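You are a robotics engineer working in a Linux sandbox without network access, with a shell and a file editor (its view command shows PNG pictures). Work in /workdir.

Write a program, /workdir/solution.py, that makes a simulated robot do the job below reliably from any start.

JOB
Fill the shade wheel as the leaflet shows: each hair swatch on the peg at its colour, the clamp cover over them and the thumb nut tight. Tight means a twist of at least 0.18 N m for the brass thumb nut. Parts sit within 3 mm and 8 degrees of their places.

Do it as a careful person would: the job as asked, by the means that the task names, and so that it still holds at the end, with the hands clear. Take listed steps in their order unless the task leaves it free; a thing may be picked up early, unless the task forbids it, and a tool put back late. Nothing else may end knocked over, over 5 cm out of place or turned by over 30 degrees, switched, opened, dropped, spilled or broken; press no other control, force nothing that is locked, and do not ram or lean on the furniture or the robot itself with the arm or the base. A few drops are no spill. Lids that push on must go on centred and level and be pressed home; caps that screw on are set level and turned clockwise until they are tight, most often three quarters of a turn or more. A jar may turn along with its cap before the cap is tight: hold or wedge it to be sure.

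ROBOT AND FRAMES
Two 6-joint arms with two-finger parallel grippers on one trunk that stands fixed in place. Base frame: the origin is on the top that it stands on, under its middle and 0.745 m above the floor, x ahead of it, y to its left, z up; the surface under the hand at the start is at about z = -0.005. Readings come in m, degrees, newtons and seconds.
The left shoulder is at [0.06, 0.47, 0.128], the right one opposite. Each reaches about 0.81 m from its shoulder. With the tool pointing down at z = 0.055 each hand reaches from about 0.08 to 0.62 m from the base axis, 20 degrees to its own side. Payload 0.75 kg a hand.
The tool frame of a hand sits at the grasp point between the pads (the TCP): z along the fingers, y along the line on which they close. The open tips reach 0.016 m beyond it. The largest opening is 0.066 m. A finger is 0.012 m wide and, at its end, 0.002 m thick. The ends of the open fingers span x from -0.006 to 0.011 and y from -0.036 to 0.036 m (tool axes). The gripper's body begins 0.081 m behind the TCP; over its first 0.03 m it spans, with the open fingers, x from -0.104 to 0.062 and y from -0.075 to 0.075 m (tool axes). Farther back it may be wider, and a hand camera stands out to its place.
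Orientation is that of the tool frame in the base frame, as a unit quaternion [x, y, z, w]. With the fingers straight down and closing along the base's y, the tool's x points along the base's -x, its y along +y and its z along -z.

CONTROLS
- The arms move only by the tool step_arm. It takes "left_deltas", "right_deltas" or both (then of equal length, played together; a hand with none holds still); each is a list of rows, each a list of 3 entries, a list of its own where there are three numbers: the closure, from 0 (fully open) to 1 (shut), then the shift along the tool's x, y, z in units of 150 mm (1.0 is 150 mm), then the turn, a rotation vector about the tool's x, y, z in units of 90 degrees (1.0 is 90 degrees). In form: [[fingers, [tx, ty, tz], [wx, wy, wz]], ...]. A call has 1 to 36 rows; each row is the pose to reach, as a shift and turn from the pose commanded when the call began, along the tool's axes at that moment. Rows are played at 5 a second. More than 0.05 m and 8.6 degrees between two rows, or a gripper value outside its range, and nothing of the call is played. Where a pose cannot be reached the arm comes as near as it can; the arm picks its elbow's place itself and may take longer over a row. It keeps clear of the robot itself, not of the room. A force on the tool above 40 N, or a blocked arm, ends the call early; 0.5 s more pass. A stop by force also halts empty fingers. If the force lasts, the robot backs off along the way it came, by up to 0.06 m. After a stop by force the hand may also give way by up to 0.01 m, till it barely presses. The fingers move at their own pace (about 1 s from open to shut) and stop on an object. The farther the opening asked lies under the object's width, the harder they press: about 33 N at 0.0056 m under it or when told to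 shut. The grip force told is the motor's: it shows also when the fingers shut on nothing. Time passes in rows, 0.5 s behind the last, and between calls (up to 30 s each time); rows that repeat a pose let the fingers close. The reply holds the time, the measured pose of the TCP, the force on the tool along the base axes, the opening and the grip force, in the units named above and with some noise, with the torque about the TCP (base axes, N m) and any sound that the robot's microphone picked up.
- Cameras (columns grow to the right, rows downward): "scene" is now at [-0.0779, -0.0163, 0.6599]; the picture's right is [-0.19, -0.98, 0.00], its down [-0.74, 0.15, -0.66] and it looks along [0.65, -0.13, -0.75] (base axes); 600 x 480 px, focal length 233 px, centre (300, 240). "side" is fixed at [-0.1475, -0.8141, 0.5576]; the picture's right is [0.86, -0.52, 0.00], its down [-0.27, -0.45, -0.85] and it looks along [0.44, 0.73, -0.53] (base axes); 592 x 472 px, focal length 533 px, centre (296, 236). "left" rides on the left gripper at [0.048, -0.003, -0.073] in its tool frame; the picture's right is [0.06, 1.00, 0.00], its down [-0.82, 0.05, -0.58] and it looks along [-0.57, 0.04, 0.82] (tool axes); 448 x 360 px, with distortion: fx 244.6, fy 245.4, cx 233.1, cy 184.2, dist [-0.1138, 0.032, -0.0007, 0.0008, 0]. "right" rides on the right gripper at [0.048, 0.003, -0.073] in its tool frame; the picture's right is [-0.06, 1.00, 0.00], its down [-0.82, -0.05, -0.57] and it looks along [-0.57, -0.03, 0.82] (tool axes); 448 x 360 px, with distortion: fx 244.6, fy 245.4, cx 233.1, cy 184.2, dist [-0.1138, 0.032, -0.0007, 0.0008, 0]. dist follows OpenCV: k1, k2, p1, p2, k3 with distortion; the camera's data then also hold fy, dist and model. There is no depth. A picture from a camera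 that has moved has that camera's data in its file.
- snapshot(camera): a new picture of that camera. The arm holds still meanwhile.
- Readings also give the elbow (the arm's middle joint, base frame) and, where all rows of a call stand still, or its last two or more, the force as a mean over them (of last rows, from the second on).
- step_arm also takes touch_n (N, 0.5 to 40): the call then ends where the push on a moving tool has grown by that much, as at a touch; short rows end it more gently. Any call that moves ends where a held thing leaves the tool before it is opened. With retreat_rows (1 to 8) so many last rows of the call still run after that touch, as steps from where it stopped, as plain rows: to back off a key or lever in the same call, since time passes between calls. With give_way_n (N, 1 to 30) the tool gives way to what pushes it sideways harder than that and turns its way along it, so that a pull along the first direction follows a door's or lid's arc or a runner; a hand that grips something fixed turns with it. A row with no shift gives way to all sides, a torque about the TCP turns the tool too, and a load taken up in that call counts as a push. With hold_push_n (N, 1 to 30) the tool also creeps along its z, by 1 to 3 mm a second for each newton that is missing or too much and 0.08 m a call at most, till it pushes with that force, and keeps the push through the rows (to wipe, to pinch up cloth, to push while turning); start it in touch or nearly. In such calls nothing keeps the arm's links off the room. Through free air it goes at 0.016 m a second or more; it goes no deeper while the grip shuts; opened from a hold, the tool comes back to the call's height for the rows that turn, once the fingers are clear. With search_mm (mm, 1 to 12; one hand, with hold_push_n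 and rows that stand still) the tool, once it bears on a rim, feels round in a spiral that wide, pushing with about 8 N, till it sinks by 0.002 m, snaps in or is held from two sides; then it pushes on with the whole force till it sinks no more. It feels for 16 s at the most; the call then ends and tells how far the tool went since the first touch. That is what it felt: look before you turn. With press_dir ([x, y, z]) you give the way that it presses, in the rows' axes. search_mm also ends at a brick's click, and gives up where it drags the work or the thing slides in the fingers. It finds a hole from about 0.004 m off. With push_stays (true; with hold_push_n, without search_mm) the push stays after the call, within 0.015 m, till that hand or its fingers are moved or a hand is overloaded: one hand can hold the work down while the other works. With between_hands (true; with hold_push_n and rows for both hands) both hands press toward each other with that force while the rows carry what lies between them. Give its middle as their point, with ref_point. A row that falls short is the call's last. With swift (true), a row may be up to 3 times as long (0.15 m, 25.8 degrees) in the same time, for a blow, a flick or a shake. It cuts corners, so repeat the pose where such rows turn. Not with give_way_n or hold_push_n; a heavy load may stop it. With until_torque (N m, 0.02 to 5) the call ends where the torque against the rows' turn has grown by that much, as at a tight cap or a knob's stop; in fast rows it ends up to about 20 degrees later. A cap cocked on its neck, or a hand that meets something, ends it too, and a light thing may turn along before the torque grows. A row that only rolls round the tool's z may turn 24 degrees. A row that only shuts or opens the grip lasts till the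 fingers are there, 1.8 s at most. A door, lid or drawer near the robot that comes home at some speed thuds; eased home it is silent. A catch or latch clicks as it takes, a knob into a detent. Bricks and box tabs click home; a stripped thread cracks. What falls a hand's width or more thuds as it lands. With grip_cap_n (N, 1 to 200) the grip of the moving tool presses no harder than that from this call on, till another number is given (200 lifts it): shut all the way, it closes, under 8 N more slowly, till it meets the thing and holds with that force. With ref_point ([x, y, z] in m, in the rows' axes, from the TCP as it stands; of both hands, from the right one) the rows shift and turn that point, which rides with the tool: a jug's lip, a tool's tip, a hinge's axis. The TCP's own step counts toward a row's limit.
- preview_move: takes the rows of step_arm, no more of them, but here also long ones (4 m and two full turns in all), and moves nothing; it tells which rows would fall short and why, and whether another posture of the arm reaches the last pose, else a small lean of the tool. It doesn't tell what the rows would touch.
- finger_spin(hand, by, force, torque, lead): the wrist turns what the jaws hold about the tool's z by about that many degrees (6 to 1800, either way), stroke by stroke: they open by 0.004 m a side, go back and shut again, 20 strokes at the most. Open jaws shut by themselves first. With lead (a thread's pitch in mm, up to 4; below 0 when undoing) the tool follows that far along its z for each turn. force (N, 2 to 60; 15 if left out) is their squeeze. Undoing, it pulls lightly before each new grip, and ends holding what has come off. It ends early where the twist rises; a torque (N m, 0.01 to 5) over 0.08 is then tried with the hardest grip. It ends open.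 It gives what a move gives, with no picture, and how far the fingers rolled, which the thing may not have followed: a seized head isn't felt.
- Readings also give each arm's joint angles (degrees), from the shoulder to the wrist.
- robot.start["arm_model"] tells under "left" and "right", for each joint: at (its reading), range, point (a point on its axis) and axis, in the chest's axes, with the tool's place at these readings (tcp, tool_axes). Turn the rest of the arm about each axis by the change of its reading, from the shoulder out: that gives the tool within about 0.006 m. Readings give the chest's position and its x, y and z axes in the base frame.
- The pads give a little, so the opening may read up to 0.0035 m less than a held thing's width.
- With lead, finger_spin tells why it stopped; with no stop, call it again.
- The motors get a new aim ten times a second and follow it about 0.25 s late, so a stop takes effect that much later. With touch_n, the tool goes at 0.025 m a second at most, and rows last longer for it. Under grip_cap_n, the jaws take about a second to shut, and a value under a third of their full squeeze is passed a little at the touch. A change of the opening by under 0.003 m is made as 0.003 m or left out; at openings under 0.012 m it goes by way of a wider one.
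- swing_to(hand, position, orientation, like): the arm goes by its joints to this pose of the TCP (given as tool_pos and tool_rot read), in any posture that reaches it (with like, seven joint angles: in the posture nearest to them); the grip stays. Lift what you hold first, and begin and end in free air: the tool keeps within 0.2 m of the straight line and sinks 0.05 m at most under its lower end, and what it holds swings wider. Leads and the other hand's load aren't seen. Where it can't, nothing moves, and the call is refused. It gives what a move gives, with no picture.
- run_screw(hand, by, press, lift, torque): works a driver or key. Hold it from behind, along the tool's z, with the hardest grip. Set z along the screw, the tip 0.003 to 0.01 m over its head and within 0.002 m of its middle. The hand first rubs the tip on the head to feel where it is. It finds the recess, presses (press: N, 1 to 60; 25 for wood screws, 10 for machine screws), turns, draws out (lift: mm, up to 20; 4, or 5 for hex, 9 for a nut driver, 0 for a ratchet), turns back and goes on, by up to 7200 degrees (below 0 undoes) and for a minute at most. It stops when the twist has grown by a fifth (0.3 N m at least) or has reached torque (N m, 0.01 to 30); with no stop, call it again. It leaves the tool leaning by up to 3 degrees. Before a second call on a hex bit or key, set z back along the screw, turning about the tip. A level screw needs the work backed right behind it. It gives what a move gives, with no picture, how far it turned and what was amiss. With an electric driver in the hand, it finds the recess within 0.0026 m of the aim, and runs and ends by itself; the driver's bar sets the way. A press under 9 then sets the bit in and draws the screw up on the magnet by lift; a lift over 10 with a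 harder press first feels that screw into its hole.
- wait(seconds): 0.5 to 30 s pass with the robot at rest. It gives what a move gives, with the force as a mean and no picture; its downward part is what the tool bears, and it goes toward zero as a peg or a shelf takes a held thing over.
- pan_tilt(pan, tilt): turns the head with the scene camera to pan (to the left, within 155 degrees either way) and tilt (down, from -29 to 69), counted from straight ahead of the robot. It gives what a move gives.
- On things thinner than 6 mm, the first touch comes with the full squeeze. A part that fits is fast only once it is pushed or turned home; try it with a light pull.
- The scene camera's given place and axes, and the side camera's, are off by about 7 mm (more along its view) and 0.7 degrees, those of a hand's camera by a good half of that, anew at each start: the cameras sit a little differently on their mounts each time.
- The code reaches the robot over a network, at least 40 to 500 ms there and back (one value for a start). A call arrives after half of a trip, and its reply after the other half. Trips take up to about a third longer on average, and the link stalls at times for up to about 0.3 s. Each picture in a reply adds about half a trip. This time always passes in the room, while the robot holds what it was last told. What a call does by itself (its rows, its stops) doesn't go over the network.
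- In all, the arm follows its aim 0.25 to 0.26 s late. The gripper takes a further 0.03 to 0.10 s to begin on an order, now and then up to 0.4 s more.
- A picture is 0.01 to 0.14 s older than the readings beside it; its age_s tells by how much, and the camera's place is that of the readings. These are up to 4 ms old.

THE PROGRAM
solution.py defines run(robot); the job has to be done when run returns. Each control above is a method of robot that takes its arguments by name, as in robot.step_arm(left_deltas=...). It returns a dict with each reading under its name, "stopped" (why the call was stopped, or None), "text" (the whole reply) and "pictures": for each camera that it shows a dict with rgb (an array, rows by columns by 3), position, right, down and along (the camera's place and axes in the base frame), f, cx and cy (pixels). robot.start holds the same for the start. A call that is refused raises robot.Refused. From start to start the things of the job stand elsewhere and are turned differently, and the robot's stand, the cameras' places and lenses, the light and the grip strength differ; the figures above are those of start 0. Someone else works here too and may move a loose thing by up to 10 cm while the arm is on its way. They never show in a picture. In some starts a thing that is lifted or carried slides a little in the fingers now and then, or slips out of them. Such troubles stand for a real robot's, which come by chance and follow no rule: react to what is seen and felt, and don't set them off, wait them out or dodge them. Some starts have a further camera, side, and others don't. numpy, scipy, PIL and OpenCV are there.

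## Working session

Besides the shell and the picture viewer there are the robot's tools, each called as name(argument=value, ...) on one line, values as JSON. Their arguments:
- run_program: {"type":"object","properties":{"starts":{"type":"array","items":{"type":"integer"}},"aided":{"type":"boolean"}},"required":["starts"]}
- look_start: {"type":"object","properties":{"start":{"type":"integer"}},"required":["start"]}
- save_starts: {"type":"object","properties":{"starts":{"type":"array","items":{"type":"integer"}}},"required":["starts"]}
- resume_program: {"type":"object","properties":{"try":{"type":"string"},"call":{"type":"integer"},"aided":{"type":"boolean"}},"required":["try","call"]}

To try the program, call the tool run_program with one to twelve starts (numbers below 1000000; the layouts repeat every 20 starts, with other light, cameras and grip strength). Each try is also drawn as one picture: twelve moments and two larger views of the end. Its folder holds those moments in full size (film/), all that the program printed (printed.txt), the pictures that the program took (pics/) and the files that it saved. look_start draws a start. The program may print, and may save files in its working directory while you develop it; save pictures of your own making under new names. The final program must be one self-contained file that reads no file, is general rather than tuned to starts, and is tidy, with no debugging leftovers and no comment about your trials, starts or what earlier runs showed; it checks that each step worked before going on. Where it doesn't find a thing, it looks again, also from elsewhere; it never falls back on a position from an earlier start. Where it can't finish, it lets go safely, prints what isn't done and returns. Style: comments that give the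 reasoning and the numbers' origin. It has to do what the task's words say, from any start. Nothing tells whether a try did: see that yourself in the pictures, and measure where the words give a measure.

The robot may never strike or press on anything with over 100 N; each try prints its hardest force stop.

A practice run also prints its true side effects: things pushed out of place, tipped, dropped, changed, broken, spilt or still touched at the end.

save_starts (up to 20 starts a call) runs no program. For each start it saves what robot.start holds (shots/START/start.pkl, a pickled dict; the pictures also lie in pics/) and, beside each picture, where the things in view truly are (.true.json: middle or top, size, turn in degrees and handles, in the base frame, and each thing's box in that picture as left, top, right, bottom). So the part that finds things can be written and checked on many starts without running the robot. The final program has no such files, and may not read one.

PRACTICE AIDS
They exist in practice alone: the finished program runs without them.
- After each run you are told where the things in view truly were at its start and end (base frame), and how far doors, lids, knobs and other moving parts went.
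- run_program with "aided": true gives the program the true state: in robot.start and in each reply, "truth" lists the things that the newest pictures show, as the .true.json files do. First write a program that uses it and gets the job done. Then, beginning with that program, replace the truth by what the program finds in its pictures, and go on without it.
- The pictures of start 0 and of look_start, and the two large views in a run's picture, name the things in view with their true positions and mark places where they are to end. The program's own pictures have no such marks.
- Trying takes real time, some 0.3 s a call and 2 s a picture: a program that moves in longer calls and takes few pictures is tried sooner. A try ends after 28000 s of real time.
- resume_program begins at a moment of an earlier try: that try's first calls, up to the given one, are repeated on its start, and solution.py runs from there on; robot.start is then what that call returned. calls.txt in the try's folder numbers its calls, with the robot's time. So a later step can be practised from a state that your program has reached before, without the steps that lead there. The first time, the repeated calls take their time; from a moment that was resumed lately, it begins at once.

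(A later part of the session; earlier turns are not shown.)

```bash
cd /workdir && cat src/e_arm.py && sed -n 1,200p src/b_shapes.py
```

```text
# ---------------------------------------------------------------------------------- the arms

class Setback(Exception):
    """A step didn't work; the part is looked for and tried again."""


class Stopped(Setback):
    """A move ended short of its aim."""


class Refusal(Setback):
    """The robot didn't take a call."""


class WheelLost(Setback):
    """A picture that should show the wheel doesn't."""


DOWN = turn("y", np.pi)         # the tool pointing down
TIP = np.array([4.0, 0, 16])    # the middle between the fingertips' edges, in the tool frame
FULL_OPENING = 66.0
# Corners of the gripper in the tool frame: its body (bracket, camera, finger rail, motor), and
# the half-open fingers, which widen from the tips up.
BODY = np.array([(x, side * y, z) for side in (1, -1) for x, y, z in (
    (-112, 25, -85), (-115, 25, -135), (-70, 25, -81), (62, 25, -75), (62, 0, -75), (30, 35, -48),
    (-25, 35, -48), (35, 76, -81), (-35, 76, -81), (35, 35, -220), (-35, 35, -220))], float)
JAWS = np.array([(x, side * y, z) for back, front, y, z in (
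    (-1, 9, 20, 16), (-10, 13, 29, -5), (-19, 17, 38, -26), (-26, 27, 44, -50))
    for x in (back, front) for side in (1, -1)])
# How far the task's description says the camera mounts may be off, and the joints.
MOUNT_SPREAD = spread(3, 3, 0.4, 0.4)
JOINT_SPREAD = 2 * DEG


def despite_friction(move):
    """Take a move up again after a stop by force with the arm almost straight: friction alone
    then reads as nearly the 40 N that stop it."""
    def repeated(arm, *arguments, **options):
        for _ in range(2):
            try:
                return move(arm, *arguments, **options)
            except Stopped as stop:
                note("STOP", stop, norm(arm.wrist(arm.told())))
                if "force" not in str(stop) or norm(arm.wrist(arm.told())) < 555:
                    raise
        return move(arm, *arguments, **options)
    return repeated


class Arm:
    """One arm. It takes and gives true poses, and turns them into the robot's own reckoning."""
    CRANK, UPPER, FORE, HAND = 59.55, 300.0, 300.0, 199.75      # links, from the arm_model
    REAL_JOINTS = [0, 1, 3, 4, 5, 6]                            # the third reading is a dummy
    # Commanded minus read angle of each joint, identified from moves in free air. The rows: a fixed
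    # part, per mm of the wrist's lever, and per sine of the hand's lean outward and sideways.
    SAG = DEG * np.array([(0, 0.28, -0.37, 0, 0, 0), (0, -0.0035, 0, 0, 0, 0),
                          (0, -0.17, -0.05, 0, -0.19, 0), (0, 0, 0, 0.48, 0, 0)])
    DEAD_BAND = DEG * np.array([(0.15, 0.3, 0.48, 0.12, 0.22, 0.2), (0, 0.00184, 0, 0, 0, 0)])

    def __init__(self, robot, hand):
        self.robot, self.hand, self.reading = robot, hand, robot.start
        model = robot.start["arm_model"][hand]
        self.shoulder = 1000 * np.add(model["point"][1], robot.start["chest position"])
        sense = np.sign(model["axis"][0][2])        # the left arm counts its rolls mirrored
        self.signs = np.array([sense, 1, 1, sense, 1, sense])
        self.limits = np.array(model["range"])[self.REAL_JOINTS] * DEG
        self.told_mounts = [inv(self.told()) @ Picture(robot.start["pictures"][hand]).camera]
        self.mount = self.told_mounts[0]    # the camera's true pose in the tool frame
        self.offsets = np.zeros(6)          # true joint angles minus read ones
        self.aim = self.told()              # the pose last commanded
        self.closure = 0.0
        self.tint = np.ones(3)              # how its camera shows grey

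    # Kinematics; both directions also take stacks.

    def forward(self, joints):
        waist, shoulder, elbow, forearm, wrist, roll = np.moveaxis(joints, -1, 0)
        return (shift(*self.shoulder) @ turn("z", waist) @ turn("y", shoulder)
                @ shift(self.CRANK, 0, self.UPPER) @ turn("y", elbow) @ shift(z=self.FORE)
                @ turn("z", forearm) @ turn("y", wrist) @ turn("z", roll) @ shift(z=self.HAND))

    def wrist(self, tool):
        """The wrist's centre, from the shoulder."""
        return tool[..., :3, 3] - self.HAND * tool[..., :3, 2] - self.shoulder

    def inverse(self, tool):
        """Joint angles with the elbow up; out of reach, the arm comes out straight."""
        x, y, z = np.moveaxis(self.wrist(tool), -1, 0)
        upper, crank = np.hypot(self.CRANK, self.UPPER), np.arctan2(self.CRANK, self.UPPER)
        bend = np.arccos(np.clip((x * x + y * y + z * z - upper ** 2 - self.FORE ** 2)
                                 / (2 * upper * self.FORE), -1, 1))
        lean = (np.arctan2(np.hypot(x, y), z)
                - np.arctan2(self.FORE * np.sin(bend), upper + self.FORE * np.cos(bend)))
        waist = np.arctan2(y, x)
        rest = turn("y", -lean - bend) @ turn("z", -waist) @ tool
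        return np.stack([waist, lean - crank, bend + crank,
                         np.arctan2(rest[..., 1, 2], rest[..., 0, 2]),
                         np.arccos(np.clip(rest[..., 2, 2], -1, 1)),
                         np.arctan2(rest[..., 2, 1], -rest[..., 2, 0])], -1)

    def told(self):
        matrix = shift(*1000 * np.array(self.reading[self.hand + "_tool_pos"]))
        matrix[:3, :3] = Rotation.from_quat(self.reading[self.hand + "_tool_rot"]).as_matrix()
        return matrix

    def joints(self):
        return self.inverse(self.told())

    def tool(self):
        return self.forward(self.joints() + self.offsets)

    def opening(self):
        return 1000 * self.reading[self.hand + "_opening"]

    def holds(self, width):
        return abs(self.opening() - width + 1.5) < 2.5      # the pads give 1.5 mm

    def foot_gap(self, tools):
        """How far the gripper stays outside the zone that the robot keeps free round the arm's own
        base and turret. Their sizes were probed with preview_move."""
        points = carried(tools, np.vstack([BODY, JAWS]))
        radius, height = norm((points - self.shoulder)[..., :2], axis=-1), points[..., 2]
        return np.minimum(np.maximum(radius - 118, height - 88),
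                          np.maximum(radius - 55, height - 170)).min(-1)

    def strain(self, tools):
        """0 for easy poses, growing toward a straight arm, a joint's end or the arm's own base;
        inf if out of reach."""
        joints = self.inverse(tools) - self.offsets
        room = np.minimum(joints - self.limits[:, 0], self.limits[:, 1] - joints).min(-1) / DEG
        room = np.minimum(room, joints[..., 4] / DEG - 20)      # a straight wrist is singular
        reach = norm(self.wrist(tools), axis=-1)                # 606 with the arm straight
        gap = self.foot_gap(self.forward(joints))
        cost = np.sum(np.maximum([(reach - 520) / 32, (12 - room) / 8, (14 - gap) / 4], 0) ** 2, 0)
        return np.where((room < 3) | (reach > 598) | (reach < 170) | (gap < 0), np.inf, cost)

    def raised(self, tool, height):
        """The pose lifted to at least that height, and drawn in as far as the reach demands."""
        tool = shift(z=max(height - tool[2, 3], 0)) @ tool
        wrist = self.wrist(tool)
        excess = norm(wrist[:2]) - np.sqrt(595 ** 2 - wrist[2] ** 2)
        return shift(*-max(excess, 0) * unit(wrist[:2])) @ tool

    # Commands.

    def command(self, joints, sides=0.0):
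        """The pose to command for these joint readings (also stacked).

        A joint hangs below its command, and friction holds it until the command is ahead by a dead
        band. `sides` is the way each joint has to go, from -1 to 1; 0 leaves it at rest.
        """
        tool = self.forward(joints)
        lever = norm(self.wrist(tool)[..., :2], axis=-1, keepdims=True)
        lean = (turn("z", -joints[..., 0]) @ tool)[..., :2, 2]
        loads = np.concatenate([np.ones_like(lever), lever, lean], -1)
        return self.forward(joints + loads @ self.SAG + loads[..., :2] @ self.DEAD_BAND * sides)

    def order(self, aim, control, **arguments):
        """Make a call that should end at the commanded pose `aim`."""
        try:
            self.reading = getattr(self.robot, control)(**arguments)
        except self.robot.Refused as refusal:
            self.aim = self.told() if self.aim is None else self.aim
            raise Refusal(f"the {self.hand} arm refused: {refusal}") from None
        self.aim = aim
        if self.reading["stopped"]:
            self.aim = None
            raise Stopped(self.reading["stopped"])

    def play(self, aims, **options):
        """Go through these commanded poses, one per row."""
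        if self.aim is None:    # rows count from the commanded pose, which a stop leaves unknown
            self.swing(self.joints() + self.offsets)
        steps = [vector_of(inv(self.aim) @ aim) for aim in aims]
        # The way to the first is split, as a row may take 50 mm at most.
        steps[:1] = np.linspace(0, steps[0], int(norm(steps[0][:3]) / 48) + 2)[1:]
        rows = [[self.closure, (step[:3] / 150).tolist(), (step[3:] / (90 * DEG)).tolist()]
                for step in steps]
        self.order(aims[-1], "step_arm", **{self.hand + "_deltas": rows}, **options)

    @despite_friction
    def swing(self, joints):
        """Go to these true joint angles, along a straight line in joint space."""
        aim, like = self.command(joints - self.offsets), np.zeros(7)
        like[self.REAL_JOINTS] = (joints - self.offsets) * self.signs / DEG
        self.order(aim, "swing_to", hand=self.hand, like=like.tolist(),
                   position=(aim[:3, 3] / 1000).tolist(),
                   orientation=Rotation.from_matrix(aim[:3, :3]).as_quat().tolist())

    @despite_friction
    def slide(self, goal, pace=15.0):
        """Move the tool straight to a pose, by `pace` a row."""
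        start = self.tool()
        step = vector_of(inv(start) @ goal)
        count = int(max(norm(step[:3]) / pace, norm(step[3:]) / (4 * DEG))) + 1
        path = self.inverse(start @ [pose(part) for part in np.linspace(0, step, count + 1)])
        sides = np.clip(np.diff(path, axis=0) / (0.08 * DEG), -1, 1)
        self.play(self.command(path[1:] - self.offsets, sides))

    @despite_friction
    def grip(self, opening, **options):
        """Let the joints rest, then set the fingers; a row that only does this waits for them."""
        self.play([self.command(self.joints())])
        self.closure = 1 - opening / FULL_OPENING
        self.play([self.aim], **options)

    def roll(self, angle, **options):
        """Turn the last joint alone, clockwise as seen from above; a row may take 24 degrees."""
        angles = np.linspace(0, angle, int(abs(angle) / (22 * DEG)) + 2)[1:]
        self.play(self.aim @ turn("z", angles), **options)

    def twist(self):
        """The torque, in N m, that resists a clockwise roll of the tool."""
        return -np.dot(self.reading[self.hand + "_ft_torque"], self.told()[:3, 2])

    # Its camera.

    def told_mount(self):
        """The mount that the robot assumes; a median, as the readings are rounded."""
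        return pose(np.median([vector_of(mount) for mount in self.told_mounts], 0))

    def look(self):
        picture = Picture(self.robot.snapshot(camera=self.hand)["pictures"][self.hand])
        if len(self.told_mounts) < 40:
            self.told_mounts.append(inv(self.told()) @ picture.camera)
        picture.joints = self.inverse(picture.camera @ inv(self.told_mount()))
        picture.camera = self.forward(picture.joints + self.offsets) @ self.mount
        picture.tint = self.tint
        for corners in finger_outlines(self.opening()):
            corners = np.vstack([corners[0] * (1, 4, 1), corners, corners[-1] * (2, 1, 1.4),
                                 corners[-1] * (1, 12, 1)])
            outline = np.linspace(corners[:-1], corners[1:], 6, axis=1).reshape(-1, 3)
            picture.hide(picture.project(moved(inv(self.mount), outline)))
        return picture


# ------------------------------------------------------------------------------ the things' shapes
# Sizes were triangulated from close pictures of the hand cameras.

class Shape:
    """What a camera sees of a thing: short edge elements, and convex solids that hide others.

    An element has a point, a tangent (anticlockwise round the thing, seen from above) and:
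    wall    how far above (+) or below (-) it the other edge of an upright face runs
    radius  how far a rounded side stands out from the point
    ink     the width of a dark line printed along it
    level   the top of the solid it belongs to; only higher solids can hide it
    play    how far from there it may truly lie
    """
    TRAITS = dict(wall=0.0, radius=0.0, ink=0.0, level=0.0, play=0.1)

    def __init__(self):
        self.elements = np.zeros((0, 6 + len(self.TRAITS)))
        self.solids = []

    def add(self, points, tangents, **traits):
        values = [np.broadcast_to(traits.get(name, usual), len(points))
                  for name, usual in self.TRAITS.items()]
        tangents = np.broadcast_to(unit(tangents), np.shape(points))
        self.elements = np.vstack([self.elements, np.column_stack([points, tangents, *values])])

    def line(self, start, end, count, **traits):
        self.add(np.linspace(start, end, count), np.subtract(end, start), **traits)

    def ring(self, size, height, count, **traits):
        points = circle(size, height, count)
        self.add(points, np.cross(Z, points), **traits)

    def prism(self, corners, foot, top):
        self.solids.append(np.array([[x, y, z] for x, y, *_ in corners for z in (foot, top)]))

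    def include(self, other, place, play=0.0):
        elements = other.elements.copy()
        elements[:, :3] = moved(place, elements[:, :3])
        elements[:, 3:6] = elements[:, 3:6] @ place[:3, :3].T
        elements[:, -2:] += place[2, 3], play
        self.elements = np.vstack([self.elements, elements])
        self.solids += [moved(place, solid) for solid in other.solids]


def circle(radius, height, count):
    angles = (np.arange(count) + 0.5) * 2 * np.pi / count
    return np.c_[radius * np.cos(angles), radius * np.sin(angles), np.full(count, height)]


DISC_HEIGHT = 43.0      # of the wheel's face above the table
STUD_HEIGHT = 35.0      # above the wheel's face, like the pegs'
PEG_HEIGHT = 7.0
PEG_CIRCLE = 36.0
COVER_SEAT = 8.0        # on the swatches' tabs
NUT_START = 30.0        # where the loose nut rests on the thread
NUT_SEAT = 24.0         # on the cover's boss, screwed down
PITCH = 1.0             # of the M6 stud
SLOTS = turn("z", -30 * DEG * np.arange(12))    # clockwise from red, in the leaflet's order
# The colours of the stripes and of the hair, as the cameras show them in neutral light.
COLOURS = dict(red=(205, 50, 55), orange=(240, 130, 50), yellow=(240, 205, 60),
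               green=(75, 165, 80), teal=(50, 175, 180), blue=(70, 100, 205),
               purple=(135, 70, 175), pink=(240, 140, 185), white=(245, 242, 232),
               grey=(160, 160, 163), brown=(105, 62, 45), black=(45, 45, 45))
WOOD = (230, 195, 150)


def wheel_shape():
    """The empty wheel: origin in the middle of its face, x along the red stripe.

    Each sector has a stripe with a printed outline, and a guide block beside it.
    """
    sector, block, wheel = Shape(), Shape(), Shape()
    for side in (1, -1):
        sector.line((60, 5.4 * side, 0), (85, 5.4 * side, 0), 4, ink=0.5)
        sector.line((48, 7.7 * side, 4.7), (53, 7.7 * side, 4.7), 2, level=4.7, play=0.3)
        wheel.add(np.outer([8, 12, 16, 24, 28, 32], Z), side * Z,
                  radius=2.5, level=STUD_HEIGHT, play=0.2)
    for end in (48.3, 88.5):
        sector.line((end, -2.7, 0), (end, 2.7, 0), 3, ink=0.5)
    block.line((46, 2, 4.7), (46, -2, 4.7), 2, wall=-4.7, level=4.7, play=0.2)
    block.line((56, -4, 4.7), (56, 4, 4.7), 3, wall=-4.7, level=4.7, play=0.2)
    block.prism([(46, -5), (46, 5), (56, -7.5), (56, 7.5)], 0, 4.7)
    sector.include(block, turn("z", 15 * DEG))
    for slot in SLOTS:
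        wheel.include(sector, slot)
    wheel.ring(91, -1, 60, wall=-5, radius=1, play=0.5)
    wheel.prism(circle(3, 0, 6), 0, STUD_HEIGHT)
    return wheel


def tab_shape(half, top):
    """A swatch's white tab, so wide to either side and so high."""
    tab = Shape()
    for height, wall in ((top, -top), (0, top)):
        tab.line((-3, -half, height), (30, -half, height), 9, wall=wall, level=8)
        tab.line((30, half, height), (-3, half, height), 9, wall=wall, level=8)
        tab.line((-6.8, 3, height), (-6.8, -3, height), 4, wall=wall, level=8)
    tab.line((33, -3, top), (33, 3, top), 4, level=8, play=0.3)
    return tab


# The lock of hair is flat with rounded sides. Its outline, drawn in by their radius:
HAIR = np.array([(36, 1.5, 0), (47, 3.7, 0), (58, 5.35, 0), (69, 5.9, 0), (78, 5.5, 0), (85, 3, 0)])
HAIR_TRAITS = dict(radius=3.8, level=8, play=0.7)


def add_hair(swatch, left_side):
    for chain in (left_side * (1, -1, 1), left_side[::-1]):
        for a, b in zip(chain, chain[1:]):
            swatch.line(0.75 * a + 0.25 * b, 0.25 * a + 0.75 * b, 2, **HAIR_TRAITS)


def swatch_shape():
    """A swatch: origin at the foot of its hole, x along the hair."""
    swatch = tab_shape(5.85, 8)
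    swatch.ring(2.3, 6.9, 12, level=8)
    add_hair(swatch, HAIR + 4.3 * Z)
    swatch.line((84.2, -2, 4.3), (84.2, 2, 4.3), 3, **HAIR_TRAITS)
    swatch.prism([(-7, -6), (-7, 6), (33, -6), (33, 6)], 0, 8)
    swatch.prism([(33, -4.5), (33, 4.5), (69, -10), (69, 10), (87, -5), (87, 5)], 1, 7)
    return swatch


def edgewise_shape():
    """A swatch that stands on its long edge; the hair, being wider, tips it up by 3 degrees."""
    swatch, standing = tab_shape(3.9, 11.7), Shape()
    add_hair(swatch, HAIR[:, (0, 2, 1)] + 5.85 * Z)
    standing.include(swatch, turn("y", -3 * DEG))
    return standing


def cover_shape():
    """The clamp cover, a disc with a boss: origin at the foot of its hole."""
    cover = Shape()
    cover.ring(41.6, 1.5, 64, radius=1.5, level=4, play=0.2)
    cover.ring(16, 15, 10, wall=-12, level=16, play=0.2)
    cover.ring(3.1, 15, 6, level=16)
    cover.prism(circle(43, 0, 24), 0, 4)
    cover.prism(circle(15, 0, 12), 4, 16)
    return cover


def seated_cover_shape():
    """On the wheel, the cover's dark rim stands out only where it crosses the white tabs."""
    cover, points = Shape(), circle(41.4, 1.5, 120)
    points = points[np.isin(np.arange(120) % 10, (0, 1, 8, 9))]
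    cover.add(points, np.cross(Z, points), radius=1.5, play=0.2)
    return cover


def nut_shape():
    """The thumb nut: origin at the foot of its hole."""
    nut = Shape()
    nut.ring(14.7, 16, 24, level=16, play=5)    # knurled: good for finding it, not for measuring
    nut.ring(3.15, 16, 16, level=16)
    nut.prism(circle(16, 0, 12), 0, 16)
    return nut


# A finger's outline as its camera sees it, in the tool frame with the gripper shut: from the
# knuckle to the tip, along the tip's edge, and back up the inner side.
FINGER = np.array([(30.4, 20.0, -47.9), (17.1, 20.5, -25.9), (8.9, 1.2, 16.1), (8.9, -0.25, 16.1),
                   (-0.9, -0.3, 15.9), (-27.4, 7.2, -56.2)])


def finger_outlines(opening):
    return [(FINGER + opening / 2 * Y) * (1, side, 1) for side in (1, -1)]


def fingers_shape(opening):
    fingers = Shape()
    for corners in finger_outlines(opening):
        for first, begin, end, count in ((1, 0.3, 0.93, 8), (3, 0.25, 0.8, 4), (4, 0.08, 0.7, 10)):
            side = corners[first + 1] - corners[first]
            fingers.line(corners[first] + begin * side, corners[first] + end * side, count)
    return fingers
```

```bash
cd /workdir && cat lib.py nt.sh mkres.sh x_res.py x_probe.py src/y_debug.py; ls runs/035_start3050 runs/038_start3050 runs/036* runs/037*; tail -60 runs/038_start3050/notes.txt
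```

```text
import glob
for f in sorted(glob.glob('/workdir/src/[a-y]_*.py')): exec(compile(open(f).read(),f,'exec'))
from mont import mont
def readlog(d):
    o=[]
    with open(d+'/log.pkl','rb') as f:
        while True:
            try:o.append(pickle.load(f))
            except EOFError:return o
def unp(d):
    p=Picture.__new__(Picture);p.__dict__.update(d);p.rgb=p.rgb.astype(np.float32);return p
def crop(p,fits,c,half=110,k=3):
    im=drawn(p,*fits,k=k);uv=np.clip(c,half,np.array([448,360])-half).astype(int)
    return im[(uv[1]-half)*k:(uv[1]+half)*k,(uv[0]-half)*k:(uv[0]+half)*k]
class R: pass
def states(run): return sorted(glob.glob(run+'/state*.pkl'),key=lambda s:int(s.split('state')[-1][:-4]))
def replay(run,want=None):
    """yields (call, job, arm, picture) with the last saved state before the call"""
    L=readlog(run);r=R();r.start=L[0][2];r.Refused=KeyError
    res=r.start['time_s']>1
    if res: r.start=pickle.load(open('shots/0/start.pkl','rb'))
    j=Job(r);sts=states(run);load_state(j,sts[0]);n0=int(open(run+'/calls.txt').read().split('\n')[-2].split()[0])-len(L)+1 if res else 0;last=L[0][2];DBG['out']='/tmp'
    for i,(n,k,rep) in enumerate(L,n0):
        if run+'/state%d.pkl'%(i-1) in sts: load_state(j,run+'/state%d.pkl'%(i-1))
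        if isinstance(rep,str): continue
        if n!='snapshot': last=rep;continue
        if k['camera'] not in('left','right') or (want and i not in want): continue
        a=j.arms[k['camera']=='right'];a.reading=last;r.snapshot=lambda camera:rep
        yield i,j,a,a.look()
DBG['draw']=0
awk -v a=$2 -v b=$3 '{n=substr($1,2)+0; if(n>=a&&n<=b)print substr($0,1,170)}' runs/$1/notes.txt
#!/bin/bash
# mkres.sh STATEFILE EXPFILE : solution that begins from a saved state
cat src/[a-y]_*.py > solution.py
python3 - "$1" >> solution.py <<'PY'
import sys,pickle,base64,zlib,os
run=os.path.dirname(sys.argv[1]);s=pickle.load(open(run+'/log.pkl','rb'))[2]
if s['time_s']>1: s=pickle.load(open('shots/0/start.pkl','rb'))
s={k:v for k,v in s.items() if k not in('truth','text')};s['pictures']={h:dict(s['pictures'][h],rgb=s['pictures'][h]['rgb'][:4,:4].copy()) for h in('left','right')}
print('import base64,zlib\nSTATE,START=pickle.loads(zlib.decompress(base64.b64decode(%r)))'%base64.b64encode(zlib.compress(pickle.dumps((open(sys.argv[1],'rb').read(),s)))))
print('''def resumed(robot):
    class R: pass
    r=R(); r.start=START; j=Job(r); load_state(j,STATE); j.robot=robot
    for a in j.arms: a.robot=robot
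    return j
''')
PY
cat $2 >> solution.py
def run(robot):
    robot = Logged(robot); j = resumed(robot)
    for a in j.arms: a.reading = robot.start; a.aim = None; a.closure = 0
    j.sightings = []
    j.lost_at = np.array(LOST)
    try: j.fit(j.parts[3])
    except Setback as s: print(s)
    j.withdraw()
LOST = (243.67,-385.36,61.11)

def run(robot):
    r = robot.start
    hand = "left" if r["left_opening"] < 0.04 else "right"
    out = []
    for i in range(20):
        r = robot.step_arm(**{hand + "_deltas": [[1.0, [0, 0, 0], [0, 0, 5 / 90]]]})
        out.append((round(r[hand + "_joint angles"][6]), r[hand + "_ft_torque"][2]))
        extra = [l for l in r["text"].split("\n") if not l.startswith(('left','right','chest','head','time'))]
        if extra: print(i, extra)
    print(out)
# ---- development hooks
import pickle, os, time
U = np.array([1, 1, 1, DEG, DEG, DEG])
np.set_printoptions(precision=2, suppress=True, linewidth=200, floatmode='fixed')
DBG = dict(n=0, t=0, k=0, out='.', draw=1)
def note(*a):
    s = ' '.join('%.2f' % x if isinstance(x, (float, np.floating)) else str(x) for x in a)
    with open(DBG['out'] + '/notes.txt', 'a') as f: f.write('[%d %.0fs] %s\n' % (DBG['n'], DBG['t'], s))
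def drawn(picture, *fits, k=3):
    im = cv2.resize(picture.rgb.astype(np.uint8), None, fx=k, fy=k, interpolation=cv2.INTER_CUBIC)
    for fit, col in zip(fits, [(0, 200, 0), (255, 0, 255), (0, 0, 255)] * 9):
        tc = [t for p, t in fit.views if p is picture]
        for uv in visible_edges(picture, fit.shape, (tc[0] if tc else inv(picture.camera)) @ fit.pose)[0]:
            cv2.circle(im, tuple(np.round(((uv + .5) * k - .5) * 8).astype(int)), 12, col, -1, cv2.LINE_AA, 3)
    return im
def show(name, picture, *fits):
    if DBG.get('draw'):
        os.makedirs(DBG['out'] + '/dbg', exist_ok=True)
        cv2.imwrite(DBG['out'] + '/dbg/%04d_%s.jpg' % (DBG['n'], name), drawn(picture, *fits)[..., ::-1])
class Logged:
    def __init__(s, robot):
        s.r = robot; s.start = robot.start; s.Refused = robot.Refused; s.f = open('log.pkl', 'wb'); s.truth = {}
        pickle.dump(('start', {}, dict(robot.start)), s.f); s.t(robot.start)
    def t(s, r):
        for t in r.get('truth') or []: s.truth[t['name']] = t
    def __getattr__(s, name):
        def call(**k):
            try: r = getattr(s.r, name)(**k)
            except s.Refused as e:
                pickle.dump((name, k, str(e)), s.f); note('REFUSED', name, e); raise
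            DBG['n'] += 1; DBG['t'] = r.get('time_s', DBG['t']); s.t(r)
            pickle.dump((name, k, dict(r)), s.f); s.f.flush()
            return r
        return call
def save_state(j):
    L = j.load
    pickle.dump(dict(arms=[{k: v for k, v in a.__dict__.items() if k not in ('robot', 'reading')} | dict(reading={k: v for k, v in dict(a.reading).items() if k != 'pictures'}) for a in j.arms], seated=[p.seated for p in j.parts], sight=[s.__dict__ | dict(kind=None) for s in j.sightings],
        load=L and (j.arms.index(L.arm), j.parts.index(L.part), L.held, L.origin), n=DBG['n'],
        rest={k: v for k, v in j.__dict__.items() if k not in ('robot', 'arms', 'parts', 'standing', 'sightings', 'load')}), open(DBG['out'] + '/state%d.pkl' % DBG['n'], 'wb'))
def load_state(j, f):
    d = pickle.loads(f) if isinstance(f, bytes) else pickle.load(open(f, 'rb')); j.__dict__.update(d['rest']); DBG['n'] = d['n']
    for a, s in zip(j.arms, d['arms']): a.__dict__.update(s)
    for p, s in zip(j.parts, d['seated']): p.seated = s
    j.sightings = [Sighting(**s | dict(kind=None)) for s in d['sight']]; L = d['load']
    j.load = L and Load(j.arms[L[0]], j.parts[L[1]], L[2], L[3])
DBG['hook'] = lambda j: None
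runs/035_start3050:
calls.txt
film
film.png
pics
printed.txt
solution.py

runs/036_start3050:
calls.txt
film
film.png
printed.txt
solution.py

runs/037_start3050:
calls.txt
film
film.png
pics
printed.txt
solution.py

runs/038_start3050:
calls.txt
dbg
film
film.png
log.pkl
notes.txt
pics
printed.txt
solution.py
state101.pkl
state130.pkl
state158.pkl
state207.pkl
state248.pkl
state273.pkl
state298.pkl
state31.pkl
state323.pkl
state349.pkl
state375.pkl
state400.pkl
state433.pkl
state462.pkl
state56.pkl
[415 608s] held [ 0.43 -0.53  0.22  1.09  0.58  0.00] 0.91 50 48 30.60
[419 615s] held [ 0.08  0.12  0.09 -0.45  0.90  0.00] 0.85 46 46 30.60
[419 615s] wheel [-0.05  0.36 -0.32  0.05 -0.07  0.01] [0.87] 162
[421 617s] held [-0.03 -0.01 -0.03  0.00 -0.14 -0.00] 0.85 46 46 30.60
[421 617s] wheel [ 0.04 -0.21 -0.52  0.06 -0.10  0.01] [0.85] 163
[422 619s]    at 75.81 [1.16 0.05 0.43] [ 1.70 -4.50  6.30] 506.23
[423 620s]    at 75.81 [ 1.21 -0.41  2.27] [-11.30  14.30  -2.90] 506.10
[424 621s]    at 75.81 [ 1.22 -0.41  1.97] [-11.10  16.90  -3.10] 506.22
[425 622s]    at 75.81 [ 0.49 -0.43  0.77] [-10.90  17.50  -2.60] 507.08
[426 623s]    at 75.81 [ 0.49 -0.53  0.77] [-8.40 10.80 -0.40] 507.00
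[427 624s]    at 69.81 [ 0.44 -0.32  0.68] [ 2.00 -4.20  6.30] 505.61
[428 624s] held [ 0.07 -0.10  0.12  0.52  0.18  0.00] 0.81 43 42 30.60
[428 624s] wheel [ 0.00  0.05 -0.01  0.05 -0.12 -0.02] [0.85] 169
[428 624s] THREAD [ 0.44  0.28 22.43  0.98 -0.18 -0.46]
[429 627s]    at 47.32 [-0.32  0.15 -1.34] [ 1.30 -1.00  9.50] 500.36
[433 631s] wheel [ 0.02  0.06 -0.31  0.12 -0.18  0.02] [0.9] 250
[433 631s] SEATED clamp cover [-0.18  0.03  1.10 -0.63  0.87  0.00] 1.00 40
[433 631s] plan thumb nut 0.83 0.00 0.30
[433 631s]   grasp right 2
[441 645s] relocate [-0.31  0.03  0.24  0.00 -0.02  0.00] 0.88 70 68 0 0.58
[443 646s] relocate [-0.05  0.08 -0.28  0.00 -0.00 -0.00] 0.85 102 106 0 0.29
[444 648s]    at 4.16 [-0.35 -0.61  0.02] [3.00 2.90 6.30] 416.60
[447 651s] held [-0.29 -0.02  0.80 -0.02 -1.15 -0.00] 0.94 29 24 30.40
[451 660s] held [-0.07 -0.02  0.56  0.05 -0.55  0.00] 0.90 28 27 30.40
[451 660s] wheel [-0.07 -0.15 -0.09  0.20 -0.17  0.06] [0.9] 253
[453 661s] held [-0.06 -0.02  0.61  0.04 -0.44 -0.00] 0.97 30 28 30.40
[453 661s] wheel [-0.06  0.09  0.23  0.14 -0.10  0.01] [0.9] 253
[454 663s]    at 76.56 [1.39 0.53 0.68] [-11.20 -17.10  -1.50] 520.70
[455 664s]    at 76.56 [0.43 0.23 1.88] [-12.20 -18.90  -3.30] 521.05
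[456 665s]    at 70.56 [ 0.26 -0.46  0.20] [ 4.10  6.60 11.60] 519.43
[457 665s] held [-0.10  0.05  0.47 -0.02 -0.66 -0.00] 0.97 30 29 30.40
[457 665s] wheel [ 0.05  0.05 -0.05  0.18 -0.09 -0.03] [0.89] 240
[457 665s] THREAD [-0.45 -0.28  2.04 -0.11 -1.40  0.17]
[458 667s]    at 69.29 [ 0.11 -0.42 -1.60] [ 8.00 15.70  9.50] 518.53
[462 671s] wheel [-0.19 -0.27  0.16  0.20 -0.12 -0.06] [0.91] 359
[462 671s] SEATED thumb nut [ 0.27  0.15  1.87 -0.63  1.46  0.00] 0.97 39
[468 682s] wheel [ 0.42  0.99  0.25 -0.01 -0.04  0.00] [0.85] 332
[471 688s]    at 83.58 [ 1.35  1.31 -1.82] [ 14.40 -24.20   0.70] 548.93
[472 689s]    at 83.58 [1.13 0.41 0.47] [ 5.30 -9.80 -3.10] 547.12
[473 690s]    at 83.58 [ 0.60 -0.69  0.49] [-6.80 11.20 -2.90] 547.29
[479 699s] wheel [ 0.03  0.63 -0.26 -0.02 -0.17 -1.48] [0.87] 312
[482 706s]    at 83.07 [0.29 0.57 0.04] [ 14.00 -23.30   0.70] 545.94
[488 716s] wheel [ 0.05  2.01 -0.17 -0.05 -0.17 -2.39] [0.88] 324
[491 723s]    at 83.16 [ 0.39 -1.00  0.39] [-11.30  19.20  -3.00] 546.18
[492 724s]    at 83.16 [ 0.00 -0.19  0.69] [-11.70  20.20  -3.20] 546.95
[498 734s] wheel [-0.10  1.93 -0.25 -0.04 -0.25 -1.53] [0.87] 326
[501 741s]    at 83.08 [-0.87  0.80 -0.22] [ 13.40 -24.40   1.20] 545.79
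[502 742s]    at 83.08 [-0.87  0.80 -0.22] [ 13.30 -23.30   0.90] 545.79
[503 743s]    at 83.08 [-0.87  0.80 -0.22] [ 14.70 -23.40   1.00] 545.79
[509 753s] wheel [ 0.60 -0.05 -0.23 -0.08 -0.15 -3.02] [0.87] 318
[512 759s]    at 83.10 [ 0.11 -0.89  2.01] [ 11.70 -19.40   2.40] 542.59
[513 760s]    at 83.10 [ 0.31 -0.99  0.82] [-9.50 18.50 -2.40] 543.25
[514 762s]    at 83.10 [ 0.31 -0.99  0.82] [-11.00  21.70  -4.10] 543.25
[520 771s] wheel [ 0.59  1.26 -0.67 -0.05 -0.20 -2.56] [0.9] 324
[527 786s] wheel [-0.16  1.09 -0.35  0.01 -0.29 -1.19] [0.89] 315
[530 793s]    at 82.98 [ 0.09 -0.74 -1.20] [-12.00  19.10  -2.60] 542.05
[531 794s]    at 82.98 [-0.00 -0.23  0.31] [-11.60  20.10  -2.20] 542.45
[548 815s] twists -38.35 [0.00 0.00 0.05 0.06 0.06 0.04 0.03 0.06 0.05 0.05 0.04 0.06 0.05 0.05 0.04 0.11 0.20 0.28 0.26 0.31 0.32]
[550 817s] wheel [ 0.17  0.79 -0.27  0.09 -0.08 -0.45] [0.9] 359
[550 817s] SEATED thumb nut [ 0.10  0.17 -0.48 -0.93  0.24  0.00] 0.78 31
```

```bash
cd /workdir && tail -50 runs/035_start3050/calls.txt | cut -c1-220; ls runs/035_start3050/pics | tail -20; cat runs/036_start3050/printed.txt runs/037_start3050/printed.txt | cut -c1-1500; ls runs/037_start3050/pics
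```

```text
505 716.6 s step_arm
506 718.0 s step_arm
507 719.7 s step_arm
508 720.2 s snapshot
509 721.5 s step_arm
510 723.1 s step_arm
511 726.3 s swing_to
512 728.7 s swing_to
513 730.4 s step_arm
514 730.8 s snapshot
515 733.6 s step_arm
516 735.0 s step_arm
517 736.1 s step_arm
518 737.3 s step_arm
519 738.8 s step_arm
520 741.1 s step_arm
521 742.3 s swing_to
522 743.4 s step_arm
523 744.5 s step_arm
524 745.7 s step_arm
525 746.9 s step_arm
526 748.0 s step_arm
527 749.1 s step_arm
528 750.3 s step_arm
529 751.4 s step_arm
530 752.5 s step_arm
531 753.6 s step_arm
532 755.0 s step_arm
533 756.2 s step_arm
534 757.3 s step_arm
535 758.6 s step_arm
536 759.7 s step_arm
537 760.8 s step_arm
538 761.9 s step_arm
539 763.1 s step_arm
540 764.2 s step_arm
541 765.4 s step_arm
542 766.5 s step_arm
543 767.6 s step_arm
544 768.7 s step_arm
545 769.9 s step_arm
546 771.0 s step_arm
547 772.4 s step_arm
548 773.5 s step_arm
549 774.9 s step_arm
550 776.0 s step_arm
551 777.5 s step_arm
552 779.4 s step_arm
553 779.9 s snapshot
554 783.0 s swing_to
529_right.json
529_right.png
531_right.json
531_right.png
534_right.json
534_right.png
538_right.json
538_right.png
542_right.json
542_right.png
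544_right.json
544_right.png
552_right.json
552_right.png
557_right.json
557_right.png
563_left.json
563_left.png
603_left.json
603_left.png
s 162 tw 0.03 [-8 11 -1] [316.9  17.   78.4] 29.4 
[0.778, -0.628, -0.014, -0.002]
20 143 tw 0.08 [ 0  0 -1] [317.2  17.1  78.4] 29.4 
20 123 tw 0.04 [0 1 0] [317.2  17.5  78.4] 29.4 
20 104 tw 0.07 [  6 -10   1] [317.1  17.7  78. ] 29.4 
20 84 tw 0.21 [-1  3 -5] [317.6  17.8  78.2] 29.4 
20 63 tw 0.10 [ -8  16 -12] [318.6  18.7  78.1] 29.4 
20 44 tw 0.16 [ 3 -3 -3] [318.6  18.8  78. ] 29.4 
20 24 tw 0.15 [ 1  0 -5] [318.6  18.8  78.1] 29.4 
20 3 tw 0.12 [-1  1 -1] [317.7  19.3  78.1] 29.4 
20 -16 tw 0.32 [-11  20  -1] [318.6  21.4  77.8] 29.4 
20 -36 tw 0.26 [ 4 -3  0] [322.   22.4  78.3] 29.4 
20 -56 tw 0.16 [ 4 -2 -1] [322.6  22.4  78.5] 29.4 
20 -76 tw 0.20 [ 7 -9  5] [323.7  22.2  78. ] 29.6 
20 -96 tw 0.31 [ 2  4 -2] [324.4  22.   77.8] 29.6 
20 -116 tw 0.34 [ 1  4 -2] [323.5  21.4  77.8] 29.4 
-56 -63 tw -0.06 [-7 10 -6] [317.2  18.   77.8] 29.4 
-56 -6 tw -0.08 [-6 10 -4] [316.9  18.1  77.8] 29.4 
-56 50 tw -0.09 [-10  19  -7] [316.6  18.3  77.8] 29.4 
-56 106 tw 0.04 [-4  7 -1] [316.5  18.4  77.8] 29.3 
-56 162 tw -0.03 [-1  4  0] [316.3  18.1  77.9] 29.3 
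573_left.json
573_left.png
574_scene.json
574_scene.png
575_side.json
575_side.png
```

```bash
cd /workdir && cat runs/037_start3050/solution.py | tail -30; cat mont.py; python3 -c "
import cv2,numpy as np
fs=['runs/035_start3050/pics/557_right.png','runs/035_start3050/pics/563_left.png','runs/035_start3050/pics/603_left.png','runs/037_start3050/pics/573_left.png']
ims=[cv2.resize(cv2.imread(f),None,fx=2,fy=2,interpolation=cv2.INTER_CUBIC) for f in fs]
cv2.imwrite('v/a.png',np.vstack([np.hstack(ims[:2]),np.hstack(ims[2:])]))"
```

```text
def run(robot):
    robot.snapshot(camera='left'); robot.snapshot(camera='scene')
    try: robot.snapshot(camera='side')
    except Exception as e: print(e)
import sys
from PIL import Image, ImageDraw
def mont(files,out,cols=2,scale=2,crop=None):
    ims=[Image.open(f).convert('RGB') if isinstance(f,str) else Image.fromarray(f) for f in files]
    if crop: ims=[i.crop(crop) for i in ims]
    w,h=int(ims[0].width*scale),int(ims[0].height*scale)
    rows=(len(ims)+cols-1)//cols
    im=Image.new('RGB',(w*cols,h*rows))
    for k,i in enumerate(ims):
        i=i.resize((w,h),Image.LANCZOS)
        if isinstance(files[k],str): ImageDraw.Draw(i).text((2,2),files[k].split('/')[-1],fill=(255,0,0))
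        im.paste(i,((k%cols)*w,(k//cols)*h))
    im.save(out)
if __name__=='__main__':
    mont(sys.argv[4:],sys.argv[1],int(sys.argv[2]),float(sys.argv[3]))
```

View /workdir/v/a.png

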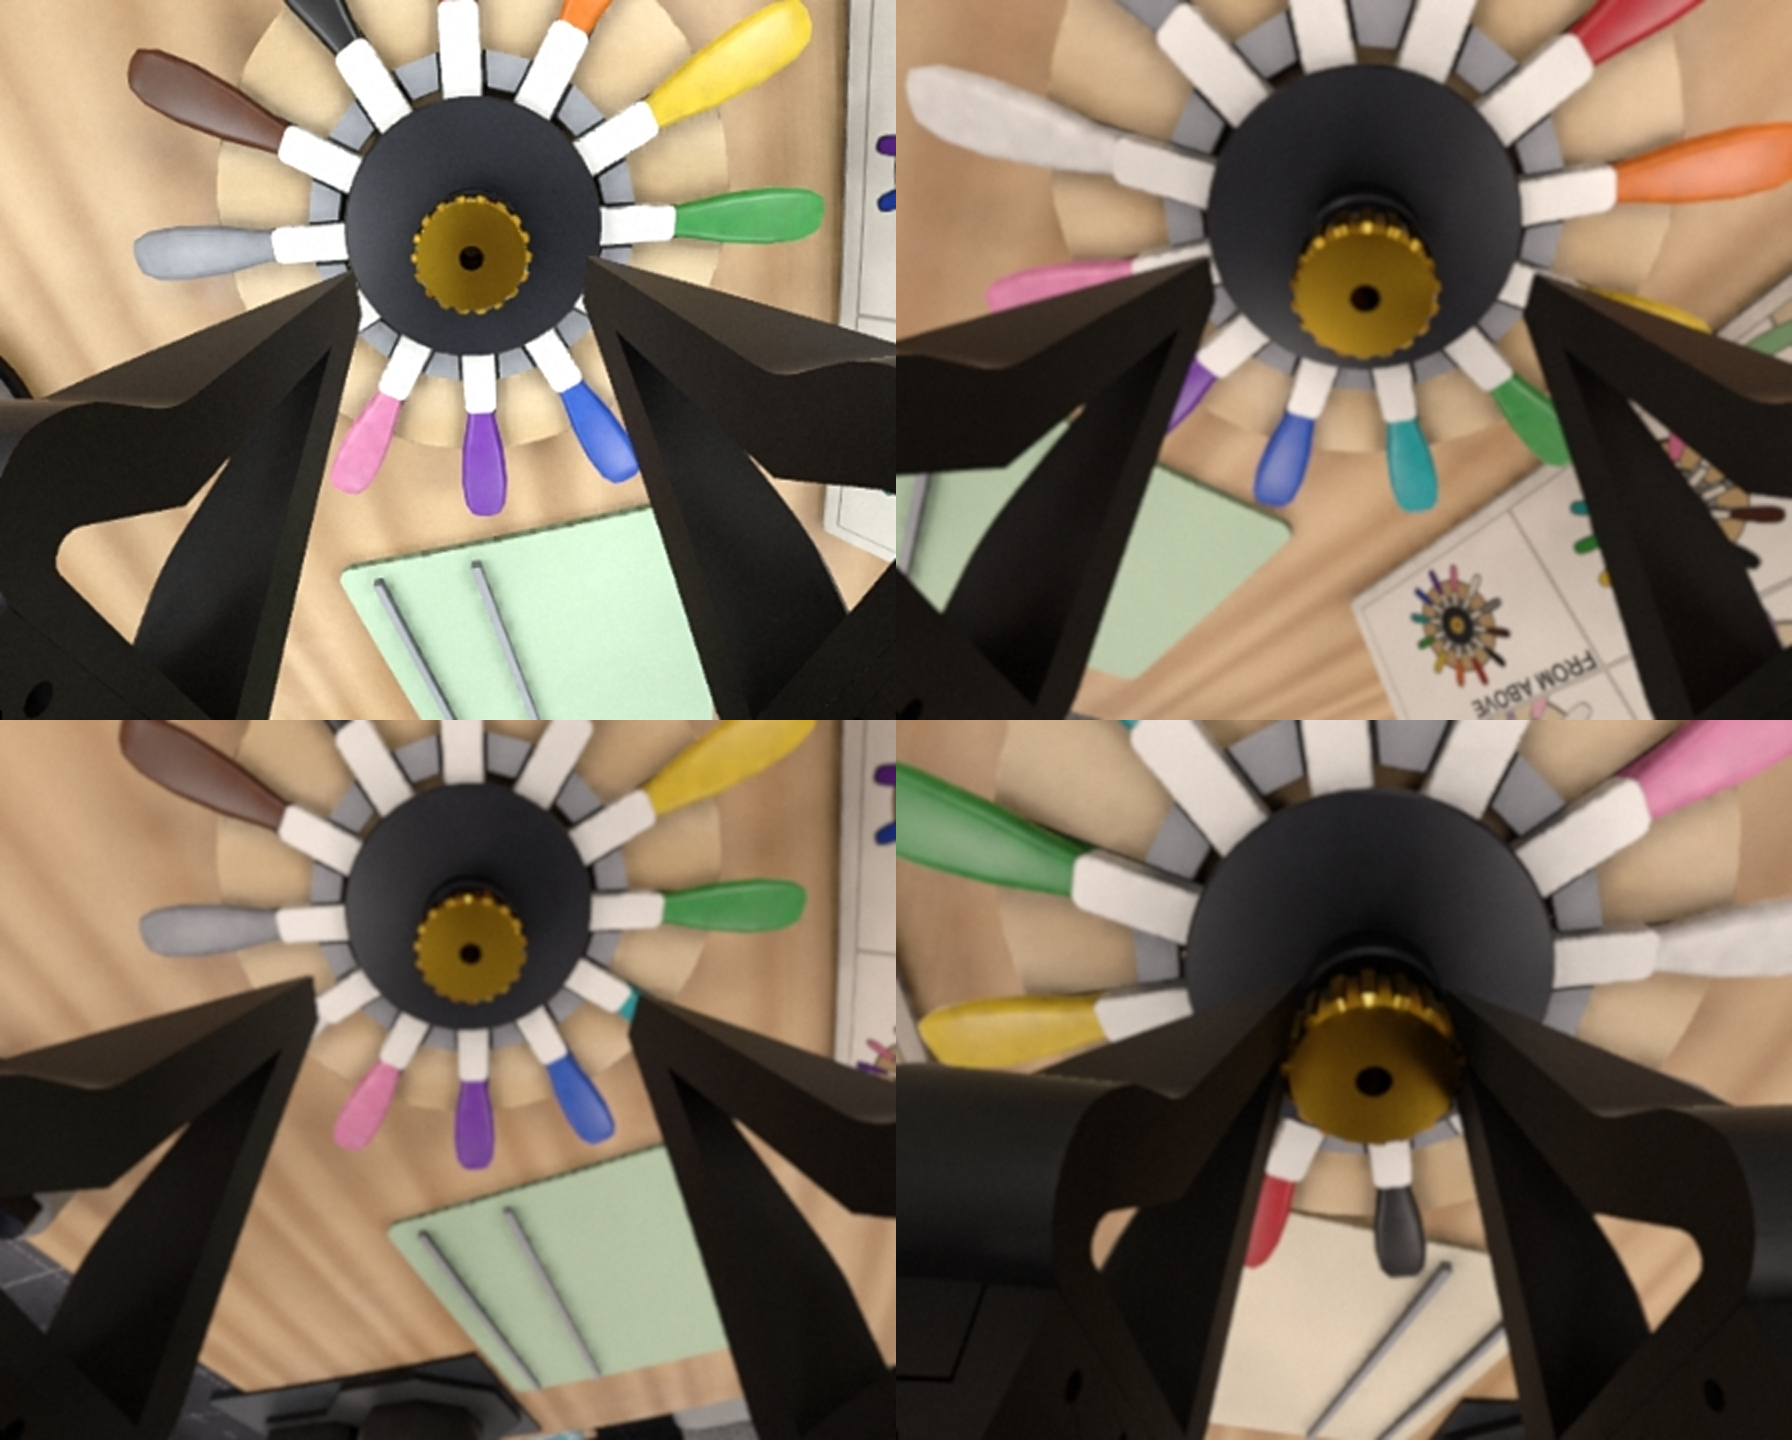

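```bash
cd /workdir && cat > solution.py <<'EOF'
import numpy as np
def run(robot):
    hand = "left"
    def step(rows, **k):
        r = robot.step_arm(**{hand + "_deltas": rows}, **k)
        extra = [l for l in r["text"].split("\n") if not l.startswith(('left','right','chest','head','time'))]
        print(round(r[hand + "_joint angles"][6]), 'tw', r[hand + "_ft_torque"], r[hand+'_contact_force'], np.round(np.array(r[hand+'_tool_pos'])*1000,1), r[hand+'_opening'], extra)
        return r
    def truth():
        r = robot.snapshot(camera='left')
        for t in r['truth']:
            if any(w in t['name'] for w in ('nut','cover','stand','wheel')): print('   ', t)
    print(robot.start[hand + "_joint angles"], robot.start[hand + "_opening"], robot.start[hand + "_tool_pos"])
    truth()
    step([[0.0, [0,0,0],[0,0,0]]])
    step([[0.0, [0,0,-7/150],[0,0,0]]])
    j = robot.start[hand + "_joint angles"][6]
    back = 160 - j
    step([[0.0, [0,0,0],[0,0,-a/90]] for a in np.linspace(0, back, 17)[1:]])
    step([[1.0, [0,0,0],[0,0,0]]])
    truth()
    for i in range(14):
        r = step([[1.0, [0,0,0],[0,0,20/90]]])
        if i % 4 == 3: truth()
    truth()
EOF
```

```text
(no output)
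```

resume_program(try="035_start3050", call=549, aided=true)

```text
start 3050: the program ran to its end; ended at 803 s after 24 calls; force stops 0; side effects: sw nut is still touched; picture: runs/039_start3050/film.png
truly, at the start (base frame, m): shade wheel stand middle [0.315, 0.013, 0.034], turned -12.0 degrees; red hair swatch middle [0.236, -0.236, 0.012], turned 0.0 degrees; orange hair swatch middle [0.236, -0.386, 0.012], turned 0.0 degrees; yellow hair swatch middle [0.228, 0.289, 0.012], turned -9.0 degrees; green hair swatch middle [0.236, -0.436, 0.012], turned 0.0 degrees; teal hair swatch middle [0.251, 0.438, 0.012], turned -9.0 degrees; blue hair swatch middle [0.212, 0.191, 0.012], turned -9.0 degrees; purple hair swatch middle [0.236, -0.286, 0.012], turned 0.0 degrees; pink hair swatch middle [0.235, 0.339, 0.012], turned -9.0 degrees; white hair swatch middle [0.236, -0.186, 0.012], turned 0.0 degrees; grey hair swatch middle [0.236, -0.336, 0.012], turned 0.0 degrees; brown hair swatch middle [0.243, 0.388, 0.012], turned -9.0 degrees; black hair swatch middle [0.22, 0.24, 0.012], turned -9.0 degrees; clamp cover middle [0.34, 0.237, 0.009], turned -99.0 degrees; brass thumb nut middle [0.342, -0.223, 0.009], turned 163.0 degrees; shade wheel leaflet middle [0.573, -0.008, 0.128], turned -91.0 degrees
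truly, at the end (base frame, m): shade wheel stand middle [0.325, -0.004, 0.034], turned 37.0 degrees; red hair swatch middle [0.28, 0.057, 0.043], turned 125.0 degrees; orange hair swatch middle [0.317, 0.072, 0.043], turned 95.0 degrees; yellow hair swatch middle [0.355, 0.066, 0.043], turned 67.0 degrees; green hair swatch middle [0.386, 0.042, 0.043], turned 37.0 degrees; teal hair swatch middle [0.402, 0.004, 0.043], turned 5.0 degrees; blue hair swatch middle [0.396, -0.036, 0.043], turned -25.0 degrees; purple hair swatch middle [0.371, -0.067, 0.043], turned -55.0 degrees; pink hair swatch middle [0.334, -0.081, 0.043], turned -85.0 degrees; white hair swatch middle [0.296, -0.076, 0.043], turned -113.0 degrees; grey hair swatch middle [0.264, -0.05, 0.043], turned -144.0 degrees; brown hair swatch middle [0.249, -0.012, 0.043], turned -175.0 degrees; black hair swatch middle [0.256, 0.027, 0.043], turned 154.0 degrees; clamp cover middle [0.325, -0.005, 0.055], turned -86.0 degrees; brass thumb nut middle [0.325, -0.004, 0.077], turned 23.0 degrees; shade wheel leaflet middle [0.573, -0.008, 0.128], turned -91.0 degrees
6, -6.4] [323.5  22.8  83.7] 0.0 []
39 tw [-0.02, 0.15, 0.06] [-3.1, 13.4, -4.6] [326.3  24.6  83.8] 0.0 []
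19 tw [-0.15, 0.12, 0.11] [-0.4, 12.2, -2.6] [327.8  25.4  83.8] 0.0 []
-1 tw [0.17, 0.2, 0.06] [1.6, 6.1, -0.5] [326.   23.8  84.7] 0.0 []
    {'name': 'shade wheel stand', 'centre': [0.325, -0.004, 0.034], 'size': [0.184, 0.184, 0.078], 'yaw': 37.0, 'tilt': 0, 'foot_top_z': [-0.005, 0.073]}
    {'name': 'clamp cover', 'centre': [0.325, -0.005, 0.055], 'size': [0.086, 0.086, 0.016], 'yaw': -86.0, 'tilt': 0, 'foot_top_z': [0.047, 0.063]}
    {'name': 'brass thumb nut', 'centre': [0.325, -0.004, 0.077], 'size': [0.032, 0.032, 0.016], 'yaw': -5.0, 'tilt': 0, 'foot_top_z': [0.069, 0.085]}
    {'name': 'shade wheel leaflet', 'centre': [0.573, -0.008, 0.128], 'size': [0.42, 0.193, 0.265], 'yaw': -91.0, 'tilt': 0, 'foot_top_z': [-0.005, 0.26]}
-21 tw [-0.35, -0.18, 0.05] [-0.5, 5.5, -1.5] [322.9  22.2  84.6] 0.0 []
-41 tw [0.13, 0.24, 0.08] [2.4, 3.5, -0.5] [325.2  23.3  84.7] 0.0 []
-61 tw [0.21, 0.32, 0.12] [10.3, -6.8, 4.1] [327.4  24.5  84.8] 0.0 []
-81 tw [0.2, 0.04, 0.06] [7.6, -4.5, 1.8] [328.6  24.8  84.9] 0.0 []
    {'name': 'shade wheel stand', 'centre': [0.325, -0.004, 0.034], 'size': [0.184, 0.184, 0.078], 'yaw': 37.0, 'tilt': 0, 'foot_top_z': [-0.005, 0.073]}
    {'name': 'clamp cover', 'centre': [0.325, -0.005, 0.055], 'size': [0.086, 0.086, 0.016], 'yaw': -86.0, 'tilt': 0, 'foot_top_z': [0.047, 0.063]}
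    {'name': 'brass thumb nut', 'centre': [0.325, -0.004, 0.077], 'size': [0.032, 0.032, 0.016], 'yaw': 7.0, 'tilt': 0, 'foot_top_z': [0.069, 0.085]}
    {'name': 'shade wheel leaflet', 'centre': [0.573, -0.008, 0.128], 'size': [0.42, 0.193, 0.265], 'yaw': -91.0, 'tilt': 0, 'foot_top_z': [-0.005, 0.26]}
-101 tw [0.27, 0.08, 0.01] [6.7, -5.3, 1.0] [325.   22.4  84.7] 0.0 []
-121 tw [-0.33, -0.12, 0.07] [-3.9, 11.7, -4.3] [324.4  22.5  84.9] 0.0 []
    {'name': 'shade wheel stand', 'centre': [0.325, -0.004, 0.034], 'size': [0.184, 0.184, 0.078], 'yaw': 37.0, 'tilt': 0, 'foot_top_z': [-0.005, 0.073]}
    {'name': 'clamp cover', 'centre': [0.325, -0.005, 0.055], 'size': [0.086, 0.086, 0.016], 'yaw': -86.0, 'tilt': 0, 'foot_top_z': [0.047, 0.063]}
    {'name': 'brass thumb nut', 'centre': [0.325, -0.004, 0.077], 'size': [0.032, 0.032, 0.016], 'yaw': 23.0, 'tilt': 0, 'foot_top_z': [0.069, 0.085]}
    {'name': 'shade wheel leaflet', 'centre': [0.573, -0.008, 0.128], 'size': [0.42, 0.193, 0.265], 'yaw': -91.0, 'tilt': 0, 'foot_top_z': [-0.005, 0.26]}
```

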